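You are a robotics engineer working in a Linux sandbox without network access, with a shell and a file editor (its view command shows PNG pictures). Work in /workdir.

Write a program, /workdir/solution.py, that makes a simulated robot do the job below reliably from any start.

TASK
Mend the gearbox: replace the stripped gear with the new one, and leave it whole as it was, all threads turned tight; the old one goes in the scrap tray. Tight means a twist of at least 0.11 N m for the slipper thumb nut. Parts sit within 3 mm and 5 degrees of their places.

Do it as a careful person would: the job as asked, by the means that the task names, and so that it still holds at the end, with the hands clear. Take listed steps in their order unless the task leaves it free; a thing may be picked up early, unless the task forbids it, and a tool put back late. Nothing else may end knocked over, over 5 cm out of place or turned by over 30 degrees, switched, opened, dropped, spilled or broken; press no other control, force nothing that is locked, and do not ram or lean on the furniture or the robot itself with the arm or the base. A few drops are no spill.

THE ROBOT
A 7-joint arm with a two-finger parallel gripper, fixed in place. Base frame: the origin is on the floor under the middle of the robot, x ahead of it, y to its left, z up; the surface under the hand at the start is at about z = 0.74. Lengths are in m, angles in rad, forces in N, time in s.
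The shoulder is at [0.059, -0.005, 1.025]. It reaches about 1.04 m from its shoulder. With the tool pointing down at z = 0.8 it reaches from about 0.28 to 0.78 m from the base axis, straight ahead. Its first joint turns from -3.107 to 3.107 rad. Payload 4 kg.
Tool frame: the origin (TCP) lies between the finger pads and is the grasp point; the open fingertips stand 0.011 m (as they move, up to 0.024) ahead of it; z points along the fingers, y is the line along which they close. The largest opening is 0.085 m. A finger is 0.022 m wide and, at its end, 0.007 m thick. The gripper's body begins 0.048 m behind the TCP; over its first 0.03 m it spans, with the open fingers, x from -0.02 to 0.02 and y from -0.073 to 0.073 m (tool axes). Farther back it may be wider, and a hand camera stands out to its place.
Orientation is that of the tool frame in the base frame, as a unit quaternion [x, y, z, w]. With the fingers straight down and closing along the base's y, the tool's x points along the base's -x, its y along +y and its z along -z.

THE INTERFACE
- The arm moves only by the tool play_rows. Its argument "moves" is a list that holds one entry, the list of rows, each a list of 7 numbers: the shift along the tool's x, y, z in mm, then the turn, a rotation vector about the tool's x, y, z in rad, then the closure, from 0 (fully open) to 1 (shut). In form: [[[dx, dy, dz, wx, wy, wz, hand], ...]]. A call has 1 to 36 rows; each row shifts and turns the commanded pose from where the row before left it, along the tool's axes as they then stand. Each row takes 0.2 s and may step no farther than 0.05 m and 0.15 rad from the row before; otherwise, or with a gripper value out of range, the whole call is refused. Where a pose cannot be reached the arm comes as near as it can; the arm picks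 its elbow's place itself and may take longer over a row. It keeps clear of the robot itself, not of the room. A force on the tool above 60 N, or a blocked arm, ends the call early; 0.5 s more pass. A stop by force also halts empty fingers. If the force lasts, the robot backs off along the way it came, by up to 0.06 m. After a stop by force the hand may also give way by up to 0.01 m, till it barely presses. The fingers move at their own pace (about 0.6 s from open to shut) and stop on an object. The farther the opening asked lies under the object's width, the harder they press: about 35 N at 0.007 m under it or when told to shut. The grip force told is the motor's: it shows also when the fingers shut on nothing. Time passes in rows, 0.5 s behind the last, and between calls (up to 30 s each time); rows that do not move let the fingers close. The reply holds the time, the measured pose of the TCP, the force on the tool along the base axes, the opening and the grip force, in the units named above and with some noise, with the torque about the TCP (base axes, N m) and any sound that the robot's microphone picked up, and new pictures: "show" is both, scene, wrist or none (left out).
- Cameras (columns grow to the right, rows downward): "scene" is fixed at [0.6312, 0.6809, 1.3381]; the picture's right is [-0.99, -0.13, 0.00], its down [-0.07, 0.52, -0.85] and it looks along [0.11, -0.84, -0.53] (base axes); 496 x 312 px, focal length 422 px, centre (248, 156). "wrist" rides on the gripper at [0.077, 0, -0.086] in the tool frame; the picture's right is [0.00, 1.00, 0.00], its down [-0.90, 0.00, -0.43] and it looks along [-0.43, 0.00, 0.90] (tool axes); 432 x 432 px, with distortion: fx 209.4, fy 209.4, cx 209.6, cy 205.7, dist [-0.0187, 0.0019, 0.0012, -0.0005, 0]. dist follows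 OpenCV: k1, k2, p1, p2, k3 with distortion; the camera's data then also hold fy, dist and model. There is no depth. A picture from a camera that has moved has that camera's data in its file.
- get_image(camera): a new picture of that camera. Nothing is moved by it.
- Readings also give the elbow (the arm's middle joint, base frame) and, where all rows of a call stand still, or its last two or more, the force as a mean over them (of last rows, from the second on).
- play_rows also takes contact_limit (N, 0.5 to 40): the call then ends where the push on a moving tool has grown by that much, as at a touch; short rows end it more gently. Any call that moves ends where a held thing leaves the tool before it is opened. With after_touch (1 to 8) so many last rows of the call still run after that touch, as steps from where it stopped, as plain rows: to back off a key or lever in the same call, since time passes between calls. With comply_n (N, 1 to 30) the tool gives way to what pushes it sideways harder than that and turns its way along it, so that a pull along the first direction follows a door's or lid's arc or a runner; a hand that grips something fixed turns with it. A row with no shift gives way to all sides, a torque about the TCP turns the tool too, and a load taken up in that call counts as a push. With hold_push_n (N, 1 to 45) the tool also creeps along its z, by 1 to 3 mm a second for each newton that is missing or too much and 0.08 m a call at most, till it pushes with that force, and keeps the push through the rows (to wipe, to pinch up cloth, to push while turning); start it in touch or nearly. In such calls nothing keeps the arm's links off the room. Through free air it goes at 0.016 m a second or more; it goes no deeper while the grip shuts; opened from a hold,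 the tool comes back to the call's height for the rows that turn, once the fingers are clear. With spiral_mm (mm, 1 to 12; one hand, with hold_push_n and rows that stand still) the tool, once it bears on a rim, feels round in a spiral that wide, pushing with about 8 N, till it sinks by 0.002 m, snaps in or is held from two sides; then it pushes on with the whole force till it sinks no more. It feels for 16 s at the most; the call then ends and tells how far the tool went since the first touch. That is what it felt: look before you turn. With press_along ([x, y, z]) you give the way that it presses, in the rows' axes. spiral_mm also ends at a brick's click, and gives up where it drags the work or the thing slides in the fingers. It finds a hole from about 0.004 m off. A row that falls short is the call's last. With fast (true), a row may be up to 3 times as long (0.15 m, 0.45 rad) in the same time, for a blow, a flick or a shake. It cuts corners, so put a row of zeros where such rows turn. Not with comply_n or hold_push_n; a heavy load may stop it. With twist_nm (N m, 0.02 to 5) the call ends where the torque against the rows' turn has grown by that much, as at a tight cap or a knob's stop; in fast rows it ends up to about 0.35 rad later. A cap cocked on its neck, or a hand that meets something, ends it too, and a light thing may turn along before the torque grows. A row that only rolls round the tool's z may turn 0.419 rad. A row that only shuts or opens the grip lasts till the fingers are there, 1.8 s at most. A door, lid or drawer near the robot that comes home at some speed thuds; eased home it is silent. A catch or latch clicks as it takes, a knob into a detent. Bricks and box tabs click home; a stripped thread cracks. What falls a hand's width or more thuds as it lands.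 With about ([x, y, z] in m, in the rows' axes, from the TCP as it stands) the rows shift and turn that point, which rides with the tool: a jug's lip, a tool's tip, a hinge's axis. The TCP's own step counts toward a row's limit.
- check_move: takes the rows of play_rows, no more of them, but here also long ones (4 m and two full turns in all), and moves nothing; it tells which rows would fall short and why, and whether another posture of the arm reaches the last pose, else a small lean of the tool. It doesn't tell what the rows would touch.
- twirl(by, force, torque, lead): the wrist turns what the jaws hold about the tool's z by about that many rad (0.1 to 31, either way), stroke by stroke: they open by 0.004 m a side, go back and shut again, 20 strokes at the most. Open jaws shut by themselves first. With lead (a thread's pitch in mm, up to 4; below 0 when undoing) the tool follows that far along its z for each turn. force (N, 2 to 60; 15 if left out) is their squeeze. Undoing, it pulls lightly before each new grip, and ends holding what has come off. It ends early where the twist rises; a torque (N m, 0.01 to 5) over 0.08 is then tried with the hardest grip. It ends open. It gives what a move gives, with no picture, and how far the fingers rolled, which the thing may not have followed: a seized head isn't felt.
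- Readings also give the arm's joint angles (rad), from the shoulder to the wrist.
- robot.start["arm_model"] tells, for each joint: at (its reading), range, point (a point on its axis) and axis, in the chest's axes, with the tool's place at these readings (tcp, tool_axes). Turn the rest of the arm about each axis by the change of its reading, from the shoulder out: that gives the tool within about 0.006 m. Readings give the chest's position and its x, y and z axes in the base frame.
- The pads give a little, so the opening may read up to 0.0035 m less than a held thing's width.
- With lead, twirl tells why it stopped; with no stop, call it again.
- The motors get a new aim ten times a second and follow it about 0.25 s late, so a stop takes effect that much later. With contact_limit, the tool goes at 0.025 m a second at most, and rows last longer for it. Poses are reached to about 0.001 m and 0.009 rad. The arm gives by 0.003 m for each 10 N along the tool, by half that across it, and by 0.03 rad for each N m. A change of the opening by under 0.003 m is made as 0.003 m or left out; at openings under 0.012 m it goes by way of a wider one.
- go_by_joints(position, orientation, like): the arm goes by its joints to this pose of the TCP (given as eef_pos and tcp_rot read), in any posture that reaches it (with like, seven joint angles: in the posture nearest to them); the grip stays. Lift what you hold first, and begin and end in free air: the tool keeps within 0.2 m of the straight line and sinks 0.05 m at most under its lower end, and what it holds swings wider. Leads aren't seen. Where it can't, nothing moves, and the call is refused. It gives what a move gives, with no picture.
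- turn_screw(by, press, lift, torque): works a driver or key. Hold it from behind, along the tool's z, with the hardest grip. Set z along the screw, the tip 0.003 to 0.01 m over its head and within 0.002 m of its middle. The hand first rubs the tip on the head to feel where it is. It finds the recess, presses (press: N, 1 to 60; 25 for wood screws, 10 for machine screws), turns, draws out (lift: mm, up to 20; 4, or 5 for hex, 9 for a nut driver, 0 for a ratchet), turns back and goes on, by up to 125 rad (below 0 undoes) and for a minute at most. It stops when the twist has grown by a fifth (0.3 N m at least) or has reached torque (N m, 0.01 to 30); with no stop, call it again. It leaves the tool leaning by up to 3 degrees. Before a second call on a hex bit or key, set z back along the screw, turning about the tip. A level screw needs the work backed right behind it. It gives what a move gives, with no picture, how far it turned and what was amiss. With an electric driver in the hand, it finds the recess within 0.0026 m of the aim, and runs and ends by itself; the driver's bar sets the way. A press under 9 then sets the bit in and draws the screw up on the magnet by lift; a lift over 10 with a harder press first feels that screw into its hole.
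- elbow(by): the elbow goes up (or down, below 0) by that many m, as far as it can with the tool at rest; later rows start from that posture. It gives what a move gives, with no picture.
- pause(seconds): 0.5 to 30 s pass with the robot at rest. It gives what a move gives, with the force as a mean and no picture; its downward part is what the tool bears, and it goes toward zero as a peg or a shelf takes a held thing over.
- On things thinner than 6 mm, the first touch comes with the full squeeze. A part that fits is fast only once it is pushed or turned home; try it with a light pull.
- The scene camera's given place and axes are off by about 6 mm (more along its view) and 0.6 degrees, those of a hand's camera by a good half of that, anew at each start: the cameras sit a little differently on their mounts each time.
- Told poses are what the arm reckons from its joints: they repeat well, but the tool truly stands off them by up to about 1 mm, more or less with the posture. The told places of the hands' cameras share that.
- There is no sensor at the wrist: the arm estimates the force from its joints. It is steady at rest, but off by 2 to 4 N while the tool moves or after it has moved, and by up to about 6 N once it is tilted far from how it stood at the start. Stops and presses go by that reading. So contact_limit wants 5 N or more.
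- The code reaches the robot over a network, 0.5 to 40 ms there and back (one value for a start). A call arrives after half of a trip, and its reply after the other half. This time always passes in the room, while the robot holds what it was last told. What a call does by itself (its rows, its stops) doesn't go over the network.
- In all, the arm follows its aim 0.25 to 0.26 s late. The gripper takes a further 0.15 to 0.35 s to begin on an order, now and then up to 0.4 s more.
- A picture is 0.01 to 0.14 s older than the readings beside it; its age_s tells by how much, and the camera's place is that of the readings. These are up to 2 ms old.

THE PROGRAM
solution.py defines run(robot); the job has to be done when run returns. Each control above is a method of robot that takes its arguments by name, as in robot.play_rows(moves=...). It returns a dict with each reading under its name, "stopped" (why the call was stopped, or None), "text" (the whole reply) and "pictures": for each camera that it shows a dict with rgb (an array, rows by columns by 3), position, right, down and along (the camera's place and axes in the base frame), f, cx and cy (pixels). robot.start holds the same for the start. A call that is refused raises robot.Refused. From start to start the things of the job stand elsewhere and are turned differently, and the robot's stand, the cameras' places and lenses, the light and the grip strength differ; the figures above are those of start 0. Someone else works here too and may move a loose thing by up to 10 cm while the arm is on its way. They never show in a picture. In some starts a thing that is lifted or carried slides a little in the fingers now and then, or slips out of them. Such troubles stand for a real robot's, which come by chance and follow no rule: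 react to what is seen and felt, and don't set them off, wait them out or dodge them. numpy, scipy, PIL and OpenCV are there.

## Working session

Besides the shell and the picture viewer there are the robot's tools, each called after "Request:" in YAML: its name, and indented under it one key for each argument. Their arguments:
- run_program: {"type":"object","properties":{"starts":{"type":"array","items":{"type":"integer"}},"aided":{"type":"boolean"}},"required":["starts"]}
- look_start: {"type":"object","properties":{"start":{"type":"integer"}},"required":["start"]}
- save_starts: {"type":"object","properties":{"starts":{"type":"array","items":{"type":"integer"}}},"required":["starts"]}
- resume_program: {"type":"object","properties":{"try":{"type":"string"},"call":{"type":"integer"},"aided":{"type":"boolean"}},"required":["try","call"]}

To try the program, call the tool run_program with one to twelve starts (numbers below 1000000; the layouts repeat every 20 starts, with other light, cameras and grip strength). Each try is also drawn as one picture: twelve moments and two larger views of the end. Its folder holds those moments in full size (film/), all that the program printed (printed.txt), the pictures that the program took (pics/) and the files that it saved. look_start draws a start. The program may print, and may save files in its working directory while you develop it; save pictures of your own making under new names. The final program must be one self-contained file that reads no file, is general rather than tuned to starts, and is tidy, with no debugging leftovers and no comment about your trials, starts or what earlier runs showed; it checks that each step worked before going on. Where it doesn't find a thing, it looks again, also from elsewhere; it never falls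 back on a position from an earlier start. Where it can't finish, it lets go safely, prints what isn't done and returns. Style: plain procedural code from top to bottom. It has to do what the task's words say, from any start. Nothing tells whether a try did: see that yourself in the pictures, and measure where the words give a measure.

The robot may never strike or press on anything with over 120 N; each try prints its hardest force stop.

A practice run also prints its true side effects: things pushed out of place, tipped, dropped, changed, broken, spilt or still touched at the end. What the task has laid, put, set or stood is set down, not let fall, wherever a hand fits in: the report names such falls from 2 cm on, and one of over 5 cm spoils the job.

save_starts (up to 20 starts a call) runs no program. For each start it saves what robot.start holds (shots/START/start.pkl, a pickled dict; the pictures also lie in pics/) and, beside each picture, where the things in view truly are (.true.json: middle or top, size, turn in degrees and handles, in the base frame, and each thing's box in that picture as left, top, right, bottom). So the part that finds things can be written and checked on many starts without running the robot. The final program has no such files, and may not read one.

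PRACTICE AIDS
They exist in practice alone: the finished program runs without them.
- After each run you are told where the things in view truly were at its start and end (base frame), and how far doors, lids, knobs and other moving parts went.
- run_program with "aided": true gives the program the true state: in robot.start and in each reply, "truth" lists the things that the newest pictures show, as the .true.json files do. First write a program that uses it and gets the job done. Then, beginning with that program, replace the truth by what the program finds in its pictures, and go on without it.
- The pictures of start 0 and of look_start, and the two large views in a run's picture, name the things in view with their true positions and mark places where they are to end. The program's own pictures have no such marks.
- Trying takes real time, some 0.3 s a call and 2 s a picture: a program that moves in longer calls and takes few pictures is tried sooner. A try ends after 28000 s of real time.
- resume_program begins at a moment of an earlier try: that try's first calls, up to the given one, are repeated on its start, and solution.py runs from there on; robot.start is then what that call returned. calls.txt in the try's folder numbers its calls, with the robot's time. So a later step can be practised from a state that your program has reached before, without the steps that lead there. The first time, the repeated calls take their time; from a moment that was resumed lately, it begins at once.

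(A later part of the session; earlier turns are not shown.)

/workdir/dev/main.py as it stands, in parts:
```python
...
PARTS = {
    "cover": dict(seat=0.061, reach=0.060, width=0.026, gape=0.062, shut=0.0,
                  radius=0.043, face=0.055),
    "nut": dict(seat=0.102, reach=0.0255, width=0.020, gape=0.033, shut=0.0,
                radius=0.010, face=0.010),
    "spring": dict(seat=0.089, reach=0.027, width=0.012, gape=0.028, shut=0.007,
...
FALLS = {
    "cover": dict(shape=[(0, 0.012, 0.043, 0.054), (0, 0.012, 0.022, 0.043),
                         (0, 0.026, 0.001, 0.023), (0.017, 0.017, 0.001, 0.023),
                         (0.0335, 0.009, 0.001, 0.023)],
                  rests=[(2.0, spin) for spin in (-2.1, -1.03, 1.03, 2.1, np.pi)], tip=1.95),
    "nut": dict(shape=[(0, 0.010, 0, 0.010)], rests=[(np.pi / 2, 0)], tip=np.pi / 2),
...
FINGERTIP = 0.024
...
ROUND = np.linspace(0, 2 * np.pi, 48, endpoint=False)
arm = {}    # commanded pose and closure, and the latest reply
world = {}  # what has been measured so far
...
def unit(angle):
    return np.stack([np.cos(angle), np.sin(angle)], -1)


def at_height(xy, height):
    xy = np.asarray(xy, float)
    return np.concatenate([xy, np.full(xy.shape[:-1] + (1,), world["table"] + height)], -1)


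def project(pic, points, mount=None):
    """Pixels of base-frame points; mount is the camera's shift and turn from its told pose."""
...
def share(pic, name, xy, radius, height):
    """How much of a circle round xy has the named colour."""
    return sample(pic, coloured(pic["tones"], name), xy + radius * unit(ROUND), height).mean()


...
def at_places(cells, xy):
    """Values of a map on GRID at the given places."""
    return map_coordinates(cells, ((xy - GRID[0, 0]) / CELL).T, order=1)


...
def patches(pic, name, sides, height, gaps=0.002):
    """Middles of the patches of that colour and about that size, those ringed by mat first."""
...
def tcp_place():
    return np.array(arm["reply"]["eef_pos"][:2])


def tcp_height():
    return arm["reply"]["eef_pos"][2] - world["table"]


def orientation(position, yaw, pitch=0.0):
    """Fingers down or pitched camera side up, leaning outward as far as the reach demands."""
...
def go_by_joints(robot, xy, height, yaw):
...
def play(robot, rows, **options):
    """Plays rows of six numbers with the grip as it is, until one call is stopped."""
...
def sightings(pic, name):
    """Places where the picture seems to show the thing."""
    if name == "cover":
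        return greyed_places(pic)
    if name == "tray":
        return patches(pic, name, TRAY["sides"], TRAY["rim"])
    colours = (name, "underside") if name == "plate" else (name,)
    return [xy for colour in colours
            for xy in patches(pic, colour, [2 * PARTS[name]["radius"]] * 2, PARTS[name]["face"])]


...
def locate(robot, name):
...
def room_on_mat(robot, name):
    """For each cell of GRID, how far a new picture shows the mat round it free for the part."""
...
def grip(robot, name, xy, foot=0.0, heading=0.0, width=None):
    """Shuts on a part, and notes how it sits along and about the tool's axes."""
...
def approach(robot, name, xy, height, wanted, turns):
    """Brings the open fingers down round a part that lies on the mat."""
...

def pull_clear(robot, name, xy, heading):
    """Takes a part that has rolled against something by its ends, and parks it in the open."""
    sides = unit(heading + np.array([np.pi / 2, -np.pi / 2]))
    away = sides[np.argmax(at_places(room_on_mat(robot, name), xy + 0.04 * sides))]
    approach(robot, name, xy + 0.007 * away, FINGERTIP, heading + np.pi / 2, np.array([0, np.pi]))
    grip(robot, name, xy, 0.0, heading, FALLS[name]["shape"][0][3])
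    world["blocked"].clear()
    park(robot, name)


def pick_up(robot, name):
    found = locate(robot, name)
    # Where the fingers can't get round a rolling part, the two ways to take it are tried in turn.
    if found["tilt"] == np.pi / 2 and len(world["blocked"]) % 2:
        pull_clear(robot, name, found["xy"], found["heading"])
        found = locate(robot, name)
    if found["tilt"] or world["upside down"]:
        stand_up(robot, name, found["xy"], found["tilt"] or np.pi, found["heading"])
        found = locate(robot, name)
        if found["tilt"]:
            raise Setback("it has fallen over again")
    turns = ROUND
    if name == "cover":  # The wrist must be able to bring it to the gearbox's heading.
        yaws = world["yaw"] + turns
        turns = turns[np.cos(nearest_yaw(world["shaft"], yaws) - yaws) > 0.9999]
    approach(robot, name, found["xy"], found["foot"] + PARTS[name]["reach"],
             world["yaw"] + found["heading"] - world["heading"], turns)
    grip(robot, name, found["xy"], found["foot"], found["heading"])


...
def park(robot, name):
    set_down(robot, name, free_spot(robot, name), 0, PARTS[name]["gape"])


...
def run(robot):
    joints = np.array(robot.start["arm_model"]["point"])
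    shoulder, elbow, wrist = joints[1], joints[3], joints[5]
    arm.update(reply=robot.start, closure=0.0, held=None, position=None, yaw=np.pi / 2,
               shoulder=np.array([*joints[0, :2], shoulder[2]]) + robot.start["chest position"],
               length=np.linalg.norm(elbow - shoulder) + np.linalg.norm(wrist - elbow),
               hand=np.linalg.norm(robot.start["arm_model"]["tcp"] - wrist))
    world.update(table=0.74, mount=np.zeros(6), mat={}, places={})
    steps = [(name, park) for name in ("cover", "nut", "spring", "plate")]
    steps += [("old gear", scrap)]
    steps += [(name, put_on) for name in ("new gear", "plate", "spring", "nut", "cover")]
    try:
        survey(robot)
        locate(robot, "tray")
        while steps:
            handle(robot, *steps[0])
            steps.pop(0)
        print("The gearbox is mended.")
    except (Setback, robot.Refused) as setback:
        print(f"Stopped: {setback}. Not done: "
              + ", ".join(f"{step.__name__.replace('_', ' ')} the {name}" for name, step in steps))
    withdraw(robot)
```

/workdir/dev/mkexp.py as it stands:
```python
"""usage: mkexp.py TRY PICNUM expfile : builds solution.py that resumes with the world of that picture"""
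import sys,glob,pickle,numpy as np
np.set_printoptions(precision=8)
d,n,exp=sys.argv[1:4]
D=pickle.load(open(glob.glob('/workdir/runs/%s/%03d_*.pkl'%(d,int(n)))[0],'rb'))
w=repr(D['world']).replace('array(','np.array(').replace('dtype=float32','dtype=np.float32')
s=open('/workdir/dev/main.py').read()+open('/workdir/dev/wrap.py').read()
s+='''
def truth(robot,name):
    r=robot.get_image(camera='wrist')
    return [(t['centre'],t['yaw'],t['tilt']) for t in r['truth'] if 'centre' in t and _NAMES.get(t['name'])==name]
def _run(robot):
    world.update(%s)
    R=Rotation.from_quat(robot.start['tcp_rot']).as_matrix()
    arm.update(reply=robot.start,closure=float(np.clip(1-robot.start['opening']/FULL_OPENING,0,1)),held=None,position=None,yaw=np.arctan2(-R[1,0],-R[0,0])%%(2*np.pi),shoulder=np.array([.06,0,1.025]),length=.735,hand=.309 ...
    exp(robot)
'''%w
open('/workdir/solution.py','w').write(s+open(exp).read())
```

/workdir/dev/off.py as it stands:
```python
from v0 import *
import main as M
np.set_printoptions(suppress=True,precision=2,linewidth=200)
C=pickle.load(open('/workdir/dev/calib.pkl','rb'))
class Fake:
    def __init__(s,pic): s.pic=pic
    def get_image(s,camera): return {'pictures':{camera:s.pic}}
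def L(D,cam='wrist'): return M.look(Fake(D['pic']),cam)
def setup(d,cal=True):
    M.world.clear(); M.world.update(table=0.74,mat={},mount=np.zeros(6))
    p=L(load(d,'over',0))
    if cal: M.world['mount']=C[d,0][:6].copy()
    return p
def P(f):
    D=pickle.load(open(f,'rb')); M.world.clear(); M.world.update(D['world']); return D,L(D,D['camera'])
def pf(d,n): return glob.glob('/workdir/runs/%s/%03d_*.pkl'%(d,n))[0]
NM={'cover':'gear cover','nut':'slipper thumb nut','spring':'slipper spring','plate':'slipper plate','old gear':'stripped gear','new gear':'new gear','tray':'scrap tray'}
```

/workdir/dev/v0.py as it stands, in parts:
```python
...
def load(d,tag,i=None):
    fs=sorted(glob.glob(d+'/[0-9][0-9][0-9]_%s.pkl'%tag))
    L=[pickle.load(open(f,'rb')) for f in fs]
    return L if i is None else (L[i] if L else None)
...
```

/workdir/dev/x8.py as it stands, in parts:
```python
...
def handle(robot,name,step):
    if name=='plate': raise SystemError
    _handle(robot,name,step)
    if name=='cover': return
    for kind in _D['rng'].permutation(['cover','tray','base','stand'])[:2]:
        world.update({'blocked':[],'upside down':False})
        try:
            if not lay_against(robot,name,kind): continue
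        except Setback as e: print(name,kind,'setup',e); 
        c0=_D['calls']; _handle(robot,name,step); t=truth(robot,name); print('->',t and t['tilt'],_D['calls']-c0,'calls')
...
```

View /workdir/m1.png

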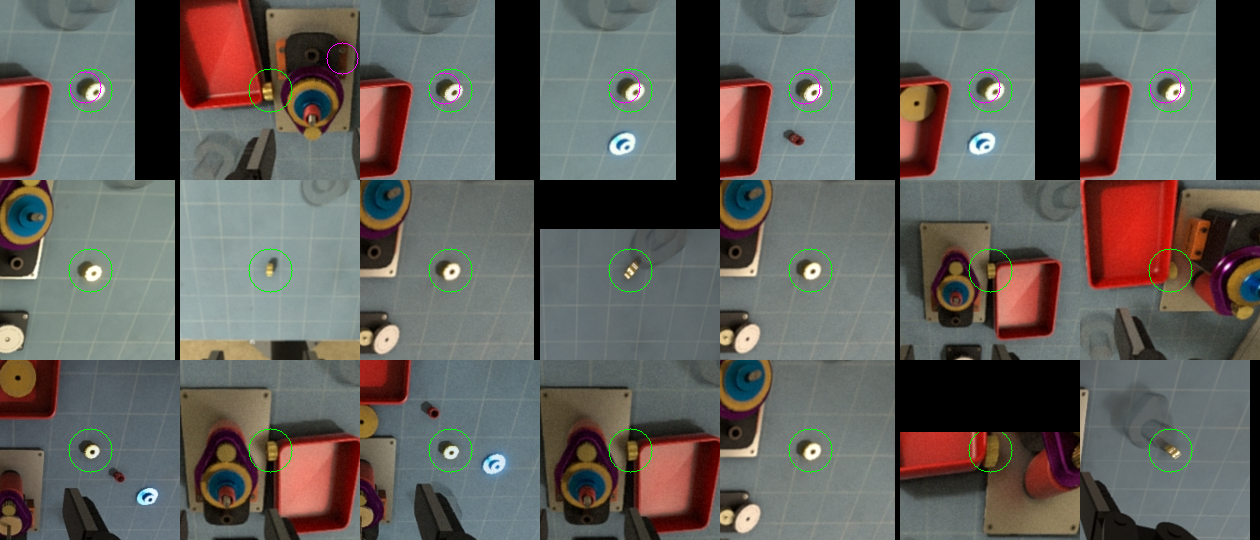

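```bash
cd /workdir/dev; cat > t23.py <<'E'
from off import *
import cv2,collections
from multiprocessing import Pool
cv2.setNumThreads(1)
def job(f):
    D=pickle.load(open(f,'rb'))
    if D['camera']!='wrist' or 'shaft' not in D['world'] or not D.get('truth'): return []
    D,p=P(f); res=[]
    for name in ('nut','plate'):
        t=[t for t in D['truth'] if t['name']==NM[name] and 'centre' in t]
        if not t or t[0]['centre'][2]>.757 or D['held']==name or t[0]['tilt']>5: continue
        c=np.array(t[0]['centre']); u,v=M.project(p,c)
        if not(15<u<417 and 12<v<215): continue
        d=p['position']-c; part=M.PARTS[name]
        res.append((name,f.split('/')[3],np.degrees(np.arctan2(np.hypot(*d[:2]),d[2])),M.share(p,name,c[:2],.7*part['radius'],part['face'])))
    return res
if __name__=='__main__':
    fs=sorted(glob.glob('/workdir/runs/02[4-9]_*/*.pkl')); fs=[f for f in fs if int(f.split('/')[-1][:3])<60]
    R=[r for rs in Pool(2).map(job,fs,20) for r in rs]
    for name in ('nut','plate'):
        a=np.array([r[2:] for r in R if r[0]==name]); print(name,len({r[1] for r in R}),'starts')
        for lo in range(0,55,5):
            s=a[(a[:,0]>=lo)&(a[:,0]<lo+5),1]
            if len(s): print('  ',lo,len(s),'glared',(s<.5).mean().round(2),'min share',s.min().round(2))
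E
time python t23.py; grep -n "spring \[" ../runs/031_start182/log.txt | head -8 | cut -c1-140;  awk '/!!.*get round/{n++} n>=2' ../runs/031_start182/log.txt | grep "resting_pose spring\|!!\|  lower [1-9][0-9]" | cut -c1-150 | head -24
```

```text
nut 51 starts
   0 71 glared 0.0 min share 0.81
   5 10 glared 0.0 min share 0.88
   10 36 glared 0.0 min share 0.72
   15 55 glared 0.0 min share 0.66
   20 232 glared 0.01 min share 0.0
   25 242 glared 0.35 min share 0.0
   30 72 glared 0.82 min share 0.0
   35 17 glared 0.41 min share 0.0
   40 37 glared 0.86 min share 0.0
   45 1 glared 0.0 min share 1.0
plate 51 starts
   0 85 glared 0.0 min share 1.0
   5 3 glared 0.0 min share 1.0
   10 3 glared 0.0 min share 1.0
   15 3 glared 0.0 min share 1.0
   20 22 glared 0.0 min share 0.59
   25 30 glared 0.13 min share 0.29
   30 44 glared 0.2 min share 0.22
   35 94 glared 0.57 min share 0.0
   40 17 glared 0.53 min share 0.0
   45 4 glared 1.0 min share 0.36
5:#9 pic 003 wrist survey-calibrate_ ['spring [0.59, -0.1, 0.835] -90.0 0']
273:#449 pic 088 wrist on_gearbox_nut ['plate [0.59, -0.101, 0.823] -91.0 0', 'spring [0.59, -0.101, 0.835] -91.0 0']
348:#562 pic 107 wrist free_spot-room_on_mat_spring ['spring [0.591, -0.101, 0.87] -91.0 0']
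354:#572 pic 108 wrist inspect-view_from_spring ['spring [0.498, 0.025, 0.746] -91.0 0']
379:#609 pic 112 wrist inspect-view_from_spring ['spring [0.377, 0.048, 0.746] 180.0 90']
402:#653 pic 122 wrist lay_against-truth_spring ['spring [0.433, -0.144, 0.746] 167.0 90', 'cover [0.466, -0.159, 0.767] -90.0 0']
421:#684 pic 129 wrist on_gearbox_spring ['cover [0.467, -0.159, 0.767] -91.0 0']
437:#710 pic 135 wrist on_gearbox_spring ['cover [0.467, -0.158, 0.767] -91.0 0']
   !! #444 stand_up the fingers can't get round it [0.5328, -0.0765, 0.7954] 0.0336 0.0 stopped in row 3: the force on the tool changed by as much as 
    resting_pose spring {'xy': [377.8, 47.7], 'foot': 0.0, 'tilt': 90.0, 'heading': 90.0, 'fit': 374.1}
    resting_pose spring {'xy': [433.2, -144.3], 'foot': 0.0, 'tilt': 0.0, 'heading': 7.5, 'fit': 363.3}
    lower 19.7
   !! #679 pick_up the fingers can't get round it [0.4333, -0.1438, 0.786] 0.0276 0.0 stopped in row 3: the force on the tool changed by as much as wa
    resting_pose spring {'xy': [433.4, -144.2], 'foot': 0.0, 'tilt': 0.0, 'heading': 7.5, 'fit': 367.8}
    lower 19.3
   !! #705 pick_up the fingers can't get round it [0.4339, -0.144, 0.7856] 0.0276 0.0 stopped in row 3: the force on the tool changed by as much as wa
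    resting_pose spring {'xy': [433.4, -144.4], 'foot': 0.0, 'tilt': 0.0, 'heading': 7.5, 'fit': 362.8}
    lower 20.4
   !! #731 pick_up the fingers can't get round it [0.4343, -0.1444, 0.7867] 0.0276 0.2 stopped in row 4: the force on the tool changed by as much as w
    resting_pose spring {'xy': [433.2, -143.9], 'foot': 0.0, 'tilt': 0.0, 'heading': 7.5, 'fit': 356.7}
    lower 20.5
   !! #757 pick_up the fingers can't get round it [0.4357, -0.1427, 0.7868] 0.0276 0.1 stopped in row 3: the force on the tool changed by as much as w
    resting_pose spring {'xy': [433.2, -144.1], 'foot': 0.0, 'tilt': 90.0, 'heading': 82.5, 'fit': 367.9}
    lower 23.4
   !! #791 stand_up the fingers can't get round it [0.4335, -0.1442, 0.7867] 0.0284 0.1 stopped in row 3: the force on the tool changed by as much as 
    resting_pose spring {'xy': [433.2, -144.6], 'foot': 0.0, 'tilt': 90.0, 'heading': 82.5, 'fit': 376.2}
    resting_pose spring {'xy': [507.2, 8.1], 'foot': 0.0, 'tilt': 90.0, 'heading': 0.0, 'fit': 398.6}
    resting_pose spring {'xy': [375.6, 42.8], 'foot': 0.0, 'tilt': 90.0, 'heading': 97.5, 'fit': 378.3}
   !! #1149 pick_up the spring wasn't found [0.5483, -0.047, 0.9243] 0.0504 0.1 None []
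   !! #1328 pick_up the spring wasn't found [0.5482, -0.0431, 0.9242] 0.0504 0.0 None []
   !! #1504 pick_up the spring wasn't found [0.6464, 0.003, 0.9246] 0.0504 0.1 None []
   !! #1680 pick_up the spring wasn't found [0.5476, -0.0441, 0.9243] 0.0504 0.2 None []
real	0m13.720s
user	0m13.542s
sys	0m7.274s
```

```bash
cd /workdir; python - <<'E'
p='dev/main.py'; s=open(p).read()
def rep(a,b):
    global s
    assert s.count(a)==1,(a,s.count(a)); s=s.replace(a,b)
i=s.index('def pull_clear'); j=s.index('    if found["tilt"] or world["upside down"]:')
s=s[:i]+'''def room_beside(robot, name, found):
    """The sides from which the fingers could pass a part on the mat, and the room on each."""
    sides = found["heading"] + np.array([np.pi / 2, -np.pi / 2]) if found["tilt"] else ROUND
    return sides, at_places(room_on_mat(robot, name), found["xy"] + 0.035 * unit(sides))


def pull_clear(robot, name, found):
    """Takes a part that lies against something with the pads' edges, and parks it in the open."""
    sides, room = room_beside(robot, name, found)
    away = sides[np.argmax(room)]
    approach(robot, name, found["xy"] + 0.007 * unit(away), FINGERTIP, away, np.array([0, np.pi]))
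    length = FALLS[name]["shape"][0][3]
    grip(robot, name, found["xy"], 0.0, found["heading"], length if found["tilt"] else None)
    world["blocked"].clear()
    park(robot, name)


def pick_up(robot, name):
    found = locate(robot, name)
    if name in ("nut", "spring"):  # These can roll up to other things; two grips then take turns.
        if found["tilt"] and not world["blocked"] and min(room_beside(robot, name, found)[1]) < 0.01:
            world["blocked"].append(found["heading"])
        if len(world["blocked"]) % 2:
            pull_clear(robot, name, found)
            found = locate(robot, name)
'''+s[j:]
rep('''min(room_beside(robot, name, found)[1]) < 0.01:
            world["blocked"].append(found["heading"])''','''XX''')
rep('''        if found["tilt"] and not world["blocked"] and XX''','''        if found["tilt"] and not world["blocked"]:
            if room_beside(robot, name, found)[1].min() < 0.01:
                world["blocked"].append(found["heading"])''')
rep('''    colours = (name, "underside") if name == "plate" else (name,)
''','''    if name == "nut":  # On its side it is narrower, and striped by highlights.
        return patches(pic, name, (0.015, 0.02), PARTS[name]["face"], gaps=0.003)
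    colours = (name, "underside") if name == "plate" else (name,)
''')
open(p,'w').write(s)
E
sed -i "s/\['cover','tray','base','stand'\])\[:2\]/['cover','tray','base','stand'] if name=='nut' else ['cover','base','stand'])[:2]/" dev/x8.py
echo "TRIES=5" >> dev/x8.py
cat dev/main.py dev/wrap.py dev/x8.py > solution.py; python -c "import ast;ast.parse(open('solution.py').read())"; awk 'length>100' dev/main.py
```

```text
(no output)
```

Request:
run_program:
  starts: [180,181,182,185,186,187,190,191]
  aided: true

```text
start 180: the program ran to its end; ended at 1852 s after 930 calls; force stops 0; side effects: none; picture: runs/032_start180/film.png
truly, at the start (base frame, m): new gear middle [0.725, 0.155, 0.761], turned -90.0 degrees; slipper plate middle [0.74, 0.0, 0.823], turned -90.0 degrees; slipper thumb nut middle [0.74, 0.0, 0.847], turned -90.0 degrees; gear cover middle [0.74, -0.008, 0.828], turned -90.0 degrees; stripped gear middle [0.74, 0.0, 0.815], turned -90.0 degrees; scrap tray top [0.73, -0.185, 0.744], turned -90.0 degrees
truly, at the end (base frame, m): 
nut cover (array([-164.,   36.,   10.]), 90): -> 0 107 calls
nut base (array([-59.,  31.,  10.]), 90): -> 0 111 calls
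spring cover (array([-110.,   36.,    6.]), 90): -> 180 107 calls
spring base (array([-56., -48.,   6.]), 90): spring: the fingers didn't get hold of it
spring: the fingers can't get round it
spring: the fingers can't get round it
spring: the fingers can't get round it
-> None 204 calls

start 181: the program ran to its end; ended at 661 s after 276 calls; force stops 0; side effects: none; picture: runs/032_start181/film.png
truly, at the start (base frame, m): new gear middle [0.625, 0.055, 0.761], turned -90.0 degrees; slipper plate middle [0.64, -0.1, 0.823], turned -90.0 degrees; slipper thumb nut middle [0.64, -0.1, 0.847], turned -90.0 degrees; gear cover middle [0.64, -0.108, 0.828], turned -90.0 degrees; stripped gear middle [0.64, -0.1, 0.815], turned -90.0 degrees; scrap tray top [0.63, -0.285, 0.744], turned -90.0 degrees
truly, at the end (base frame, m): new gear middle [0.625, 0.055, 0.761], turned -90.0 degrees; slipper plate middle [0.64, -0.1, 0.823], turned -90.0 degrees; slipper spring middle [0.64, -0.1, 0.835], turned -90.0 degrees; slipper thumb nut middle [0.453, 0.087, 0.745], turned -45.0 degrees; gear cover middle [0.507, -0.133, 0.767], turned -90.0 degrees; stripped gear middle [0.64, -0.1, 0.815], turned -90.0 degrees; scrap tray top [0.63, -0.285, 0.744], turned -90.0 degrees
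nut: it isn't in the fingers
nut base (array([-59.,  41.,  10.]), 90): Stopped: it found no way there; nothing moved. Not done: park the nut, park the spring, park the plate, scrap the old gear, put on the new gear, put on the plate, put on the spring, put on the nut, put on the cover
The hand isn't clear: it found no way there; nothing moved

start 182: the program ran to its end; ended at 1203 s after 571 calls; force stops 0; side effects: none; picture: runs/032_start182/film.png
truly, at the start (base frame, m): new gear middle [0.575, 0.055, 0.761], turned -90.0 degrees; slipper plate middle [0.59, -0.1, 0.823], turned -90.0 degrees; slipper thumb nut middle [0.59, -0.1, 0.847], turned -90.0 degrees; gear cover middle [0.59, -0.108, 0.828], turned -90.0 degrees; stripped gear middle [0.59, -0.1, 0.815], turned -90.0 degrees; scrap tray top [0.58, -0.285, 0.744], turned -90.0 degrees
truly, at the end (base frame, m): 
nut tray (array([ -72., -205.,   10.]), 90): -> 180 111 calls
nut stand setup it isn't in the fingers
-> None 39 calls
spring cover None: -> None 32 calls
spring base setup the fingers didn't get hold of it
-> None 79 calls

start 185: the program ran to its end; ended at 1660 s after 836 calls; force stops 0; side effects: none; picture: runs/032_start185/film.png
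truly, at the start (base frame, m): new gear middle [0.625, 0.105, 0.761], turned -90.0 degrees; slipper plate middle [0.64, -0.05, 0.823], turned -90.0 degrees; slipper thumb nut middle [0.64, -0.05, 0.847], turned -90.0 degrees; gear cover middle [0.64, -0.058, 0.828], turned -90.0 degrees; stripped gear middle [0.64, -0.05, 0.815], turned -90.0 degrees; scrap tray top [0.63, -0.235, 0.744], turned -90.0 degrees; scrap tray middle [0.63, -0.235, 0.754], turned -90.0 degrees
truly, at the end (base frame, m): new gear middle [0.625, 0.105, 0.761], turned -90.0 degrees; slipper plate middle [0.64, -0.05, 0.823], turned -90.0 degrees; slipper spring middle [0.53, -0.129, 0.746], turned -14.0 degrees; slipper thumb nut middle [0.448, -0.146, 0.745], turned 28.0 degrees; gear cover middle [0.509, -0.026, 0.767], turned -87.0 degrees; stripped gear middle [0.64, -0.05, 0.815], turned -90.0 degrees; scrap tray top [0.63, -0.235, 0.744], turned -90.0 degrees; scrap tray middle [0.63, -0.235, 0.754], turned -90.0 degrees; leaflet middle [0.904, -0.113, 0.873], turned -85.0 degrees
nut cover (array([-133.,   69.,   10.]), 90): -> 0 111 calls
nut stand (array([-57., 172.,  10.]), 90): nut: it isn't in the fingers
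-> 180 131 calls
spring base setup it isn't in the fingers
-> 90 48 calls
spring stand (array([-67., 135.,   6.]), 90): spring: it isn't in the fingers
spring: it isn't in the fingers
-> 180 184 calls

start 186: the program ran to its end; ended at 1547 s after 788 calls; force stops 0; side effects: none; picture: runs/032_start186/film.png
truly, at the start (base frame, m): new gear middle [0.575, 0.205, 0.761], turned -90.0 degrees; slipper plate middle [0.59, 0.05, 0.823], turned -90.0 degrees; slipper spring middle [0.59, 0.05, 0.835], turned -90.0 degrees; slipper thumb nut middle [0.59, 0.05, 0.847], turned -90.0 degrees; gear cover middle [0.59, 0.042, 0.828], turned -90.0 degrees; stripped gear middle [0.59, 0.05, 0.815], turned -90.0 degrees; scrap tray top [0.58, -0.135, 0.744], turned -90.0 degrees
truly, at the end (base frame, m): slipper plate middle [0.59, 0.05, 0.823], turned -90.0 degrees; slipper spring middle [0.427, 0.02, 0.746], turned -42.0 degrees; slipper thumb nut middle [0.475, -0.022, 0.745], turned -16.0 degrees; gear cover middle [0.468, 0.097, 0.767], turned -91.0 degrees; stripped gear middle [0.59, 0.05, 0.815], turned -90.0 degrees; scrap tray top [0.58, -0.135, 0.744], turned -90.0 degrees; scrap tray middle [0.58, -0.135, 0.754], turned -90.0 degrees
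nut base setup the fingers didn't get hold of it
-> 0 31 calls
nut tray (array([ -59., -114.,   10.]), 90): -> 0 176 calls
spring base (array([-54., -48.,   6.]), 90): -> 0 111 calls
spring cover (array([-150.,   72.,    6.]), 90): -> 0 113 calls

start 187: the program ran to its end; ended at 1275 s after 624 calls; force stops 0; side effects: none; picture: runs/032_start187/film.png
truly, at the start (base frame, m): new gear middle [0.675, 0.155, 0.761], turned -90.0 degrees; slipper plate middle [0.69, 0.0, 0.823], turned -90.0 degrees; slipper thumb nut middle [0.69, 0.0, 0.847], turned -90.0 degrees; gear cover middle [0.69, -0.008, 0.828], turned -90.0 degrees; stripped gear middle [0.69, 0.0, 0.815], turned -90.0 degrees; scrap tray top [0.68, -0.185, 0.744], turned -90.0 degrees; scrap tray middle [0.68, -0.185, 0.754], turned -90.0 degrees
truly, at the end (base frame, m): new gear middle [0.675, 0.155, 0.761], turned -90.0 degrees; slipper plate middle [0.69, 0.0, 0.823], turned -90.0 degrees; slipper spring middle [0.578, 0.161, 0.746], turned 90.0 degrees; slipper thumb nut middle [0.564, -0.044, 0.745], turned 165.0 degrees; gear cover middle [0.57, 0.052, 0.767], turned -90.0 degrees; stripped gear middle [0.69, 0.0, 0.815], turned -90.0 degrees; scrap tray top [0.68, -0.185, 0.744], turned -90.0 degrees; leaflet middle [0.866, 0.111, 0.873], turned -86.0 degrees; scrap tray middle [0.68, -0.185, 0.754], turned -90.0 degrees
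nut stand setup it isn't in the fingers
nut: it isn't in the fingers
-> 0 99 calls
nut base (array([-58., -37.,  10.]), 90): -> 0 111 calls
spring base setup it isn't in the fingers
-> 0 38 calls
spring stand (array([-54., 129.,   6.]), 90): -> 90 43 calls

start 190: the program ran to its end; ended at 1275 s after 611 calls; force stops 0; side effects: none; picture: runs/032_start190/film.png
truly, at the start (base frame, m): new gear middle [0.575, 0.155, 0.761], turned -90.0 degrees; slipper plate middle [0.59, 0.0, 0.823], turned -90.0 degrees; slipper thumb nut middle [0.59, 0.0, 0.847], turned -90.0 degrees; gear cover middle [0.59, -0.008, 0.828], turned -90.0 degrees; stripped gear middle [0.59, 0.0, 0.815], turned -90.0 degrees; scrap tray top [0.58, -0.185, 0.744], turned -90.0 degrees; scrap tray middle [0.58, -0.185, 0.754], turned -90.0 degrees
truly, at the end (base frame, m): new gear middle [0.575, 0.155, 0.761], turned -90.0 degrees; slipper spring middle [0.477, 0.145, 0.746], turned 91.0 degrees; slipper thumb nut middle [0.485, 0.084, 0.745], turned -139.0 degrees; gear cover middle [0.462, -0.052, 0.767], turned -90.0 degrees; scrap tray top [0.58, -0.185, 0.744], turned -90.0 degrees; scrap tray middle [0.58, -0.185, 0.754], turned -90.0 degrees; leaflet middle [0.797, -0.091, 0.873], turned -75.0 degrees
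nut stand (array([-97., 171.,  10.]), 90): -> 0 78 calls
nut cover (array([-93., -37.,  10.]), 90): -> 0 111 calls
spring base setup the fingers didn't get hold of it
-> 0 31 calls
spring stand (array([-69., 138.,   6.]), 90): -> 90 37 calls

start 191: the program ran to its end; ended at 1493 s after 746 calls; force stops 0; side effects: none; picture: runs/032_start191/film.png
truly, at the start (base frame, m): new gear middle [0.575, 0.055, 0.761], turned -90.0 degrees; slipper plate middle [0.59, -0.1, 0.823], turned -90.0 degrees; slipper thumb nut middle [0.59, -0.1, 0.847], turned -90.0 degrees; gear cover middle [0.59, -0.108, 0.828], turned -90.0 degrees; stripped gear middle [0.59, -0.1, 0.815], turned -90.0 degrees; scrap tray top [0.58, -0.285, 0.744], turned -90.0 degrees
truly, at the end (base frame, m): slipper plate middle [0.59, -0.1, 0.823], turned -90.0 degrees; slipper spring middle [0.458, -0.071, 0.746], turned 2.0 degrees; slipper thumb nut middle [0.485, -0.015, 0.745], turned 135.0 degrees; gear cover middle [0.47, -0.166, 0.767], turned -90.0 degrees; stripped gear middle [0.59, -0.1, 0.815], turned -90.0 degrees; scrap tray top [0.58, -0.285, 0.744], turned -90.0 degrees; scrap tray middle [0.58, -0.285, 0.754], turned -90.0 degrees; leaflet middle [0.841, -0.131, 0.873], turned -109.0 degrees
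nut base (array([-57.,   7.,  10.]), 90): -> 0 108 calls
nut cover (array([-129.,  -13.,   10.]), 90): -> 0 115 calls
spring cover (array([-154.,  -36.,    6.]), 90): -> 90 41 calls
spring stand (array([-62., 162.,   6.]), 90): -> 0 117 calls
```

```bash
cd /workdir; tail -22 runs/032_start181/log.txt | cut -c1-210; tail -8 runs/032_start181/calls.txt; for s in 182 186 190 180; do echo "== $s"; grep -B7 "didn't get hold" runs/032_start$s/log.txt | grep "resting\|set_opening\|!!\|lower [0-9-]\|roomiest" | cut -c1-190; done
```

```text
    resting_pose nut {'xy': [557.0, 0.5], 'foot': 0.0, 'tilt': 90.0, 'heading': 0.0, 'fit': 506.9}
    inspect nut {'xy': [557.0, 0.5], 'foot': 0.0, 'tilt': 90.0, 'heading': 0.0, 'fit': 506.9}
#249 pic 049 wrist free_lane-room_on_mat_nut 
   lane (array([0.45, 0.09]), np.float64(1.5707963267948966))
#250 pic 050 wrist approach-room_on_mat_nut 
    roomiest_yaw 3141.6
#254 play_rows pick_up>stand_up>approach>reach_down>set_opening  t 614.7 p [0.557, 0.0013, 0.8034] F [-0.5, -0.3, -0.3] Tz 0.09 o 0.0327 g 0.1 
#255 play_rows pick_up>stand_up>approach>reach_down>lower>move {'contact_limit': 8} t 617.8 p [0.5572, 0.0013, 0.7636] F [-1.3, -1.6, 1.2] Tz 0.01 o 0.0327 g 0.1 
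    lower -0.5
#256 play_rows pick_up>stand_up>grip>set_opening  t 619.2 p [0.5576, 0.0013, 0.7644] F [-0.9, -0.8, 1.9] Tz -0.03 o 0.0195 g 33.4 
   ahead 0.60 turn -180.0
#260 play_rows pick_up>stand_up>set_down>touch_down>move {'contact_limit': 6} t 632.9 p [0.4538, 0.0873, 0.7643] F [-1.0, 0.3, 1.6] Tz 0.19 o 0.0195 g 32.7 ['touch']
    touch_down -0.1
#261 play_rows pick_up>stand_up>set_down>release>set_opening  t 634.2 p [0.4538, 0.0873, 0.7643] F [-0.8, 0.3, 1.2] Tz 0.18 o 0.0333 g 0.1 
#265 play_rows pick_up>stand_up>tip_over>reach_down>set_opening  t 640.3 p [0.4534, 0.0793, 0.795] F [1.0, 0.2, 1.7] Tz 0.06 o 0.0333 g 0.0 
#266 play_rows pick_up>stand_up>tip_over>reach_down>lower>move {'contact_limit': 8} t 642.9 p [0.4535, 0.0794, 0.766] F [-1.4, 0.4, 1.3] Tz 0.05 o 0.0333 g 0.1 
    lower -0.5
#267 play_rows pick_up>stand_up>tip_over>grip>set_opening  t 644.0 p [0.4538, 0.0793, 0.7665] F [-1.0, 0.4, 2.0] Tz -0.07 o 0.0191 g 33.1 
   ahead 8.20 turn -90.0
#270 play_rows pick_up>stand_up>tip_over>lower>move {'contact_limit': 8} t 654.8 p [0.4532, 0.104, 0.7609] F [-1.0, -0.7, 0.3] Tz 0.37 o 0.0191 g 33.0 
    lower 0.3
#271 play_rows pick_up>stand_up>tip_over>release>set_opening  t 655.9 p [0.4533, 0.104, 0.761] F [-0.9, -0.4, 0.4] Tz 0.35 o 0.0337 g 0.1 
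267 644.0 s play_rows
268 645.7 s play_rows
269 652.0 s play_rows
270 654.8 s play_rows
271 655.9 s play_rows
272 657.6 s play_rows
273 660.6 s play_rows
274 661.3 s play_rows
== 182
    roomiest_yaw 4581.5
#489 play_rows lay_against>approach>reach_down>set_opening  t 1050.9 p [0.508, 0.002, 0.8028] F [-0.5, 0.2, 1.8] Tz 0.23 o 0.0276 g 0.1 
    lower 0.1
#491 play_rows lay_against>grip>set_opening  t 1055.2 p [0.5075, 0.0019, 0.7639] F [-0.3, 0.6, 3.3] Tz 0.18 o 0.0076 g 0.0 
#492 play_rows lay_against>grip>release>set_opening  t 1056.1 p [0.5074, 0.0019, 0.7638] F [-0.9, 0.7, 2.2] Tz 0.22 o 0.0284 g 0.1 
   !! #492 grip the fingers didn't get hold of it [0.5074, 0.0019, 0.7638] 0.0284 0.1 None []
== 186
    roomiest_yaw 1553.9
#109 play_rows lay_against>pick_up>approach>reach_down>set_opening  t 387.2 p [0.4758, -0.0219, 0.8052] F [0.3, 0.8, -0.4] Tz 0.16 o 0.0333 g 0.0 
    lower -0.0
#111 play_rows lay_against>pick_up>grip>set_opening  t 391.7 p [0.4759, -0.0223, 0.7654] F [2.5, 0.2, 1.2] Tz 0.13 o 0.0 g 30.7 
#112 play_rows lay_against>pick_up>grip>release>set_opening  t 392.9 p [0.4759, -0.0223, 0.7654] F [2.5, 0.2, 1.2] Tz 0.13 o 0.0328 g 0.0 
   !! #112 grip the fingers didn't get hold of it [0.4759, -0.0223, 0.7654] 0.0328 0.0 None []
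== 190
    roomiest_yaw 1579.4
#468 play_rows lay_against>pick_up>approach>reach_down>set_opening  t 1020.4 p [0.4396, 0.0456, 0.8069] F [-1.4, 0.3, 2.8] Tz 0.17 o 0.0284 g 0.2 
    lower -1.0
#470 play_rows lay_against>pick_up>grip>set_opening  t 1024.5 p [0.44, 0.0456, 0.7669] F [-0.6, -0.3, 1.5] Tz 0.0 o 0.0067 g 0.2 
#471 play_rows lay_against>pick_up>grip>release>set_opening  t 1025.6 p [0.4401, 0.0456, 0.7669] F [-0.6, -0.4, 1.5] Tz -0.01 o 0.0275 g 0.0 
   !! #471 grip the fingers didn't get hold of it [0.4401, 0.0456, 0.7669] 0.0275 0.0 None []
== 180
    roomiest_yaw 3141.6
#758 play_rows pick_up>pull_clear>approach>reach_down>set_opening  t 1544.0 p [0.6778, -0.0489, 0.8892] F [-1.4, -0.2, 0.0] Tz 0.03 o 0.0276 g 0.0 
    lower 0.3
#760 play_rows pick_up>pull_clear>grip>set_opening  t 1552.6 p [0.6775, -0.0484, 0.7646] F [-0.8, -0.1, 0.8] Tz 0.14 o 0.0071 g 0.2 
#761 play_rows pick_up>pull_clear>grip>release>set_opening  t 1553.7 p [0.6775, -0.0484, 0.7646] F [-0.7, -0.1, 0.8] Tz 0.15 o 0.0279 g 0.1 
   !! #761 grip the fingers didn't get hold of it [0.6775, -0.0484, 0.7646] 0.0279 0.1 None []
```

```bash
cd /workdir; grep -A4 "#112 grip" runs/032_start186/log.txt | cut -c1-150; grep "'nut \[" runs/032_start186/log.txt | sed -n 2,5p | cut -c1-130; grep "'spring \[" runs/032_start190/log.txt | sed -n 2,6p | cut -c1-130; grep -n "#471 grip" runs/032_start190/log.txt | cut -c1-60
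cat > dev/e9.py <<'E'
def exp(robot):
    r=robot.start; print(r['eef_pos'],r['tcp_rot'],r['joint angles'],r['elbow'])
    xy=tcp_place()
    def attempt(tag,h=.15,yaw=np.pi/2):
        try:
            go_by_joints(robot,xy,h,yaw); print(tag,'ok',arm['reply']['joint angles']); return True
        except robot.Refused as e: print(tag,e)
    if attempt('plain'): return
    now=Rotation.from_quat(r['tcp_rot']); turn=(now.inv()*orientation(at_height(xy,.15),np.pi/2)).as_rotvec(); n=int(np.linalg.norm(turn)/.1)+1
    rep=play(robot,[[0,0,0,*(turn/n)]]*n+[[0]*6]*2); print(rep['text'])
    attempt('after rows')
E
python dev/mkexp.py 032_start181 50 dev/e9.py
```

```text
   !! #112 grip the fingers didn't get hold of it [0.4759, -0.0223, 0.7654] 0.0328 0.0 None []
== nut park
#116 play_rows on_gearbox>set_opening  t 398.6 p [0.5901, 0.0503, 0.8898] F [0.6, 0.6, 1.4] Tz -0.04 o 0.05 g 0.0 
#117 pic 022 wrist on_gearbox_nut ['nut [0.392, 0.021, 0.745] 129.0 0']
    on_gearbox False
#86 pic 017 wrist free_spot-room_on_mat_nut ['nut [0.59, 0.049, 0.869] 135.0 0']
#96 pic 018 wrist inspect-view_from_nut ['nut [0.476, -0.022, 0.745] 135.0 0']
#117 pic 022 wrist on_gearbox_nut ['nut [0.392, 0.021, 0.745] 129.0 0']
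#136 pic 026 wrist free_spot-room_on_mat_nut ['nut [0.59, 0.049, 0.87] 130.0 0']
#445 pic 078 wrist free_spot-room_on_mat_spring ['spring [0.59, 0.0, 0.87] -90.0 1']
#455 pic 079 wrist inspect-view_from_spring ['spring [0.437, 0.046, 0.746] -90.0 0']
#476 pic 083 wrist on_gearbox_spring ['spring [0.368, -0.002, 0.746] -91.0 0']
#495 pic 087 wrist free_spot-room_on_mat_spring ['spring [0.591, 0.0, 0.87] -91.0 0']
#502 pic 088 wrist truth_spring ['spring [0.436, 0.044, 0.746] -97.0 0']
302:   !! #471 grip the fingers didn't get hold of it [0.440
```

Request:
resume_program:
  try: "032_start181"
  call: 273
  aided: true

```text
start 181: the program ran to its end; ended at 664 s after 1 calls; force stops 0; side effects: none; picture: runs/033_start181/film.png
truly, at the start (base frame, m): new gear middle [0.625, 0.055, 0.761], turned -90.0 degrees; slipper plate middle [0.64, -0.1, 0.823], turned -90.0 degrees; slipper thumb nut middle [0.64, -0.1, 0.847], turned -90.0 degrees; gear cover middle [0.64, -0.108, 0.828], turned -90.0 degrees; stripped gear middle [0.64, -0.1, 0.815], turned -90.0 degrees; scrap tray top [0.63, -0.285, 0.744], turned -90.0 degrees
truly, at the end (base frame, m): new gear middle [0.625, 0.055, 0.761], turned -90.0 degrees; slipper plate middle [0.64, -0.1, 0.823], turned -90.0 degrees; slipper thumb nut middle [0.453, 0.087, 0.745], turned -45.0 degrees; gear cover middle [0.507, -0.133, 0.767], turned -90.0 degrees; stripped gear middle [0.64, -0.1, 0.815], turned -90.0 degrees; scrap tray top [0.63, -0.285, 0.744], turned -90.0 degrees
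[0.453, 0.1042, 0.8904] [0.591, -0.589, 0.391, 0.389] [1.066, 1.042, 0.515, 1.475, 0.438, 1.494, -2.388] [0.2418, 0.316, 1.235]
plain ok [0.12, 0.433, -0.182, 1.871, 0.099, 0.848, -1.923]
```

```bash
cd /workdir; cat > dev/e9.py <<'E'
def exp(robot):
    r=robot.start; print(r['eef_pos'],r['tcp_rot'],r['joint angles'],r['elbow'])
    xy=tcp_place(); h0=tcp_height()
    def attempt(tag,h=h0,yaw=np.pi/2):
        try:
            go_by_joints(robot,xy,h,yaw); print(tag,'ok',arm['reply']['joint angles']); return True
        except robot.Refused as e: print(tag,e)
    if attempt('plain'): return
    if attempt('again'): return
    if attempt('higher',h0+.02): return
    if attempt('higher',h0+.05): return
    now=Rotation.from_quat(r['tcp_rot']); turn=(now.inv()*orientation(at_height(xy,.15),np.pi/2)).as_rotvec(); n=int(np.linalg.norm(turn)/.1)+1
    rep=play(robot,[[0,0,0,*(turn/n)]]*n+[[0]*6]*2); print(rep['text'])
    attempt('after rows')
E
python dev/mkexp.py 032_start181 50 dev/e9.py; grep -c "go_by_joints" runs/03[12]_*/calls.txt | awk -F: '{s+=$2} END{print s}'; grep -l "no way there" runs/*/printed.txt
```

```text
174
runs/032_start181/printed.txt
```

Request:
resume_program:
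  try: "032_start181"
  call: 274
  aided: true

```text
start 181: the program ran to its end; ended at 664 s after 1 calls; force stops 0; side effects: none; picture: runs/034_start181/film.png
truly, at the start (base frame, m): new gear middle [0.625, 0.055, 0.761], turned -90.0 degrees; slipper plate middle [0.64, -0.1, 0.823], turned -90.0 degrees; slipper thumb nut middle [0.64, -0.1, 0.847], turned -90.0 degrees; gear cover middle [0.64, -0.108, 0.828], turned -90.0 degrees; stripped gear middle [0.64, -0.1, 0.815], turned -90.0 degrees; scrap tray top [0.63, -0.285, 0.744], turned -90.0 degrees
truly, at the end (base frame, m): new gear middle [0.625, 0.055, 0.761], turned -90.0 degrees; slipper plate middle [0.64, -0.1, 0.823], turned -90.0 degrees; slipper thumb nut middle [0.453, 0.087, 0.745], turned -45.0 degrees; gear cover middle [0.507, -0.133, 0.767], turned -90.0 degrees; stripped gear middle [0.64, -0.1, 0.815], turned -90.0 degrees; scrap tray top [0.63, -0.285, 0.744], turned -90.0 degrees
[0.4532, 0.1041, 0.8903] [0.591, -0.589, 0.391, 0.389] [1.065, 1.042, 0.515, 1.473, 0.44, 1.494, -2.388] [0.242, 0.3159, 1.2339]
plain ok [0.134, 0.429, -0.166, 1.873, 0.094, 0.845, -1.916]
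```

Request:
save_starts:
  starts: [181]

```text
shots/181: start.pkl, pics/000_scene.true.json, pics/000_wrist.true.json
```

```bash
cd /workdir; python - <<'E'
import pickle,numpy as np
s=pickle.load(open('shots/181/start.pkl','rb'))
j=np.array(s['arm_model']['point']); sh,el,wr=j[1],j[3],j[5]
d=dict(shoulder=(np.array([*j[0,:2],sh[2]])+s['chest position']).tolist(),length=float(np.linalg.norm(el-sh)+np.linalg.norm(wr-el)),hand=float(np.linalg.norm(s['arm_model']['tcp']-wr)))
print(d)
t=open('dev/e9.py').read().replace("    xy=tcp_place();","    arm.update(shoulder=np.array(%r),length=%r,hand=%r)\n    xy=tcp_place();"%(d['shoulder'],d['length'],d['hand']))
open('dev/e10.py','w').write(t)
E
python dev/mkexp.py 032_start181 50 dev/e10.py
```

```text
{'shoulder': [0.06, 0.0, 1.0246], 'length': 0.7352035418721332, 'hand': 0.30950014539576554}
```

Request:
resume_program:
  try: "032_start181"
  call: 273
  aided: true

```text
start 181: the program ran to its end; ended at 664 s after 1 calls; force stops 0; side effects: none; picture: runs/036_start181/film.png
truly, at the start (base frame, m): new gear middle [0.625, 0.055, 0.761], turned -90.0 degrees; slipper plate middle [0.64, -0.1, 0.823], turned -90.0 degrees; slipper thumb nut middle [0.64, -0.1, 0.847], turned -90.0 degrees; gear cover middle [0.64, -0.108, 0.828], turned -90.0 degrees; stripped gear middle [0.64, -0.1, 0.815], turned -90.0 degrees; scrap tray top [0.63, -0.285, 0.744], turned -90.0 degrees
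truly, at the end (base frame, m): new gear middle [0.625, 0.055, 0.761], turned -90.0 degrees; slipper plate middle [0.64, -0.1, 0.823], turned -90.0 degrees; slipper thumb nut middle [0.453, 0.087, 0.745], turned -45.0 degrees; gear cover middle [0.507, -0.133, 0.767], turned -90.0 degrees; stripped gear middle [0.64, -0.1, 0.815], turned -90.0 degrees; scrap tray top [0.63, -0.285, 0.744], turned -90.0 degrees
[0.453, 0.1042, 0.8904] [0.591, -0.589, 0.391, 0.389] [1.066, 1.042, 0.515, 1.475, 0.438, 1.494, -2.388] [0.2418, 0.316, 1.235]
plain ok [0.127, 0.431, -0.178, 1.871, 0.099, 0.848, -1.927]
```

```bash
cd /workdir; awk '/#7[0-9][0-9] /{on=1} on' runs/032_start180/log.txt | grep "'spring \[\|resting_pose\|!!\|ahead\|  lower [1-9][0-9.]*$\|roomiest" | cut -c1-150 | head -30; echo; awk '/#47[0-9] /{on=1} on' runs/032_start182/log.txt | grep "'spring \[\|resting_pose\|!!\|ahead" | cut -c1-150 | head; echo;  grep "!! .*isn't in the\|ahead" runs/032_start18[257]/log.txt | grep -B1 "!!" | cut -c14-160
```

```text
    resting_pose spring {'xy': [485.4, 77.3], 'foot': 0.0, 'tilt': 90.0, 'heading': 97.5, 'fit': 403.8}
    roomiest_yaw 3272.5
   ahead -6.63 turn -90.0
#726 pic 125 wrist lay_against-truth_spring ['spring [0.684, -0.049, 0.746] 2.0 90']
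    resting_pose spring {'xy': [683.9, -49.5], 'foot': 0.0, 'tilt': 90.0, 'heading': 90.0, 'fit': 408.9}
    roomiest_yaw 3141.6
   !! #761 grip the fingers didn't get hold of it [0.6775, -0.0484, 0.7646] 0.0279 0.1 None []
#766 pic 135 wrist on_gearbox_spring ['spring [0.611, -0.045, 0.746] -23.0 90']
    resting_pose spring {'xy': [610.7, -44.2], 'foot': 0.0, 'tilt': 90.0, 'heading': 67.5, 'fit': 394.7}
    roomiest_yaw 2748.9
    lower 22.2
   !! #794 pull_clear the fingers can't get round it [0.6188, -0.0462, 0.7861] 0.0285 0.5 stopped in row 4: the force on the tool changed by as much a
    resting_pose spring {'xy': [610.6, -44.3], 'foot': 0.0, 'tilt': 90.0, 'heading': 67.5, 'fit': 408.5}
    roomiest_yaw 4319.7
    lower 23.1
   !! #826 stand_up the fingers can't get round it [0.6112, -0.0421, 0.787] 0.0285 0.6 stopped in row 3: the force on the tool changed by as much as w
    resting_pose spring {'xy': [610.9, -44.3], 'foot': 0.0, 'tilt': 90.0, 'heading': 67.5, 'fit': 402.2}
    roomiest_yaw 2748.9
    lower 22.7
   !! #855 pull_clear the fingers can't get round it [0.6186, -0.0445, 0.7866] 0.0279 0.1 stopped in row 4: the force on the tool changed by as much a
    resting_pose spring {'xy': [610.4, -44.2], 'foot': 0.0, 'tilt': 90.0, 'heading': 67.5, 'fit': 393.6}
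    roomiest_yaw 4319.7
   ahead 0.75 turn -180.0
   ahead 7.80 turn -90.0
#911 pic 164 wrist inspect-view_from_spring ['spring [0.474, -0.042, 0.746] -178.0 180', 'cover [0.607, 0.005, 0.767] -90.0 0']
    roomiest_yaw 523.6
   ahead 0.47 turn -120.0
#922 pic 166 wrist free_spot-room_on_mat_spring ['spring [0.74, 0.0, 0.87] -180.0 180']
    roomiest_yaw 3663.8

    resting_pose spring {'xy': [508.3, 7.8], 'foot': 0.0, 'tilt': 90.0, 'heading': 172.5, 'fit': 374.8}
   !! #492 grip the fingers didn't get hold of it [0.5074, 0.0019, 0.7638] 0.0284 0.1 None []
    resting_pose spring {'xy': [529.9, 106.7], 'foot': 0.0, 'tilt': 90.0, 'heading': 120.0, 'fit': 402.6}
   ahead 1.53 turn -180.0
   ahead 8.10 turn -90.0
   ahead -0.20 turn -180.0

t182/log.txt:   ahead 0.68 turn 180.0
t182/log.txt:   !! #290 check_hold it isn't in the fingers [0.3298, -0.1652, 0.7861] 0.0 28.8 stopped in row 8: the held thing left the tool; the c

t185/log.txt:   ahead -0.27 turn 180.0
t185/log.txt:   !! #455 check_hold it isn't in the fingers [0.3782, -0.1329, 0.8313] 0.0 25.6 stopped in row 7: the held thing left the tool; the c

t185/log.txt:   ahead -7.11 turn -90.0
t185/log.txt:   !! #568 check_hold it isn't in the fingers [0.5781, -0.0873, 0.7847] 0.0058 0.0 stopped in row 8: the held thing left the tool; the

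t185/log.txt:   ahead -8.45 turn -90.0
t185/log.txt:   !! #688 check_hold it isn't in the fingers [0.6218, -0.0184, 0.8897] 0.0067 0.0 stopped in row 7: the held thing left the tool; the

t185/log.txt:   ahead 0.34 turn -180.0
t185/log.txt:   !! #793 check_hold it isn't in the fingers [0.6088, -0.0371, 0.8905] 0.0058 0.1 stopped in row 14: the held thing left the tool; th

t187/log.txt:   ahead -6.61 turn -90.0
t187/log.txt:   !! #151 check_hold it isn't in the fingers [0.435, -0.0398, 0.8899] 0.0 27.2 stopped in row 14: the held thing left the tool; the c

t187/log.txt:   ahead -0.13 turn -180.0
t187/log.txt:   !! #217 check_hold it isn't in the fingers [0.494, -0.0215, 0.8893] 0.0 27.3 stopped in row 7: the held thing left the tool; the co

t187/log.txt:   ahead -0.48 turn -180.0
t187/log.txt:   !! #471 check_hold it isn't in the fingers [0.4448, -0.099, 0.7913] 0.0067 0.0 stopped in row 6: the held thing left the tool; the 
```

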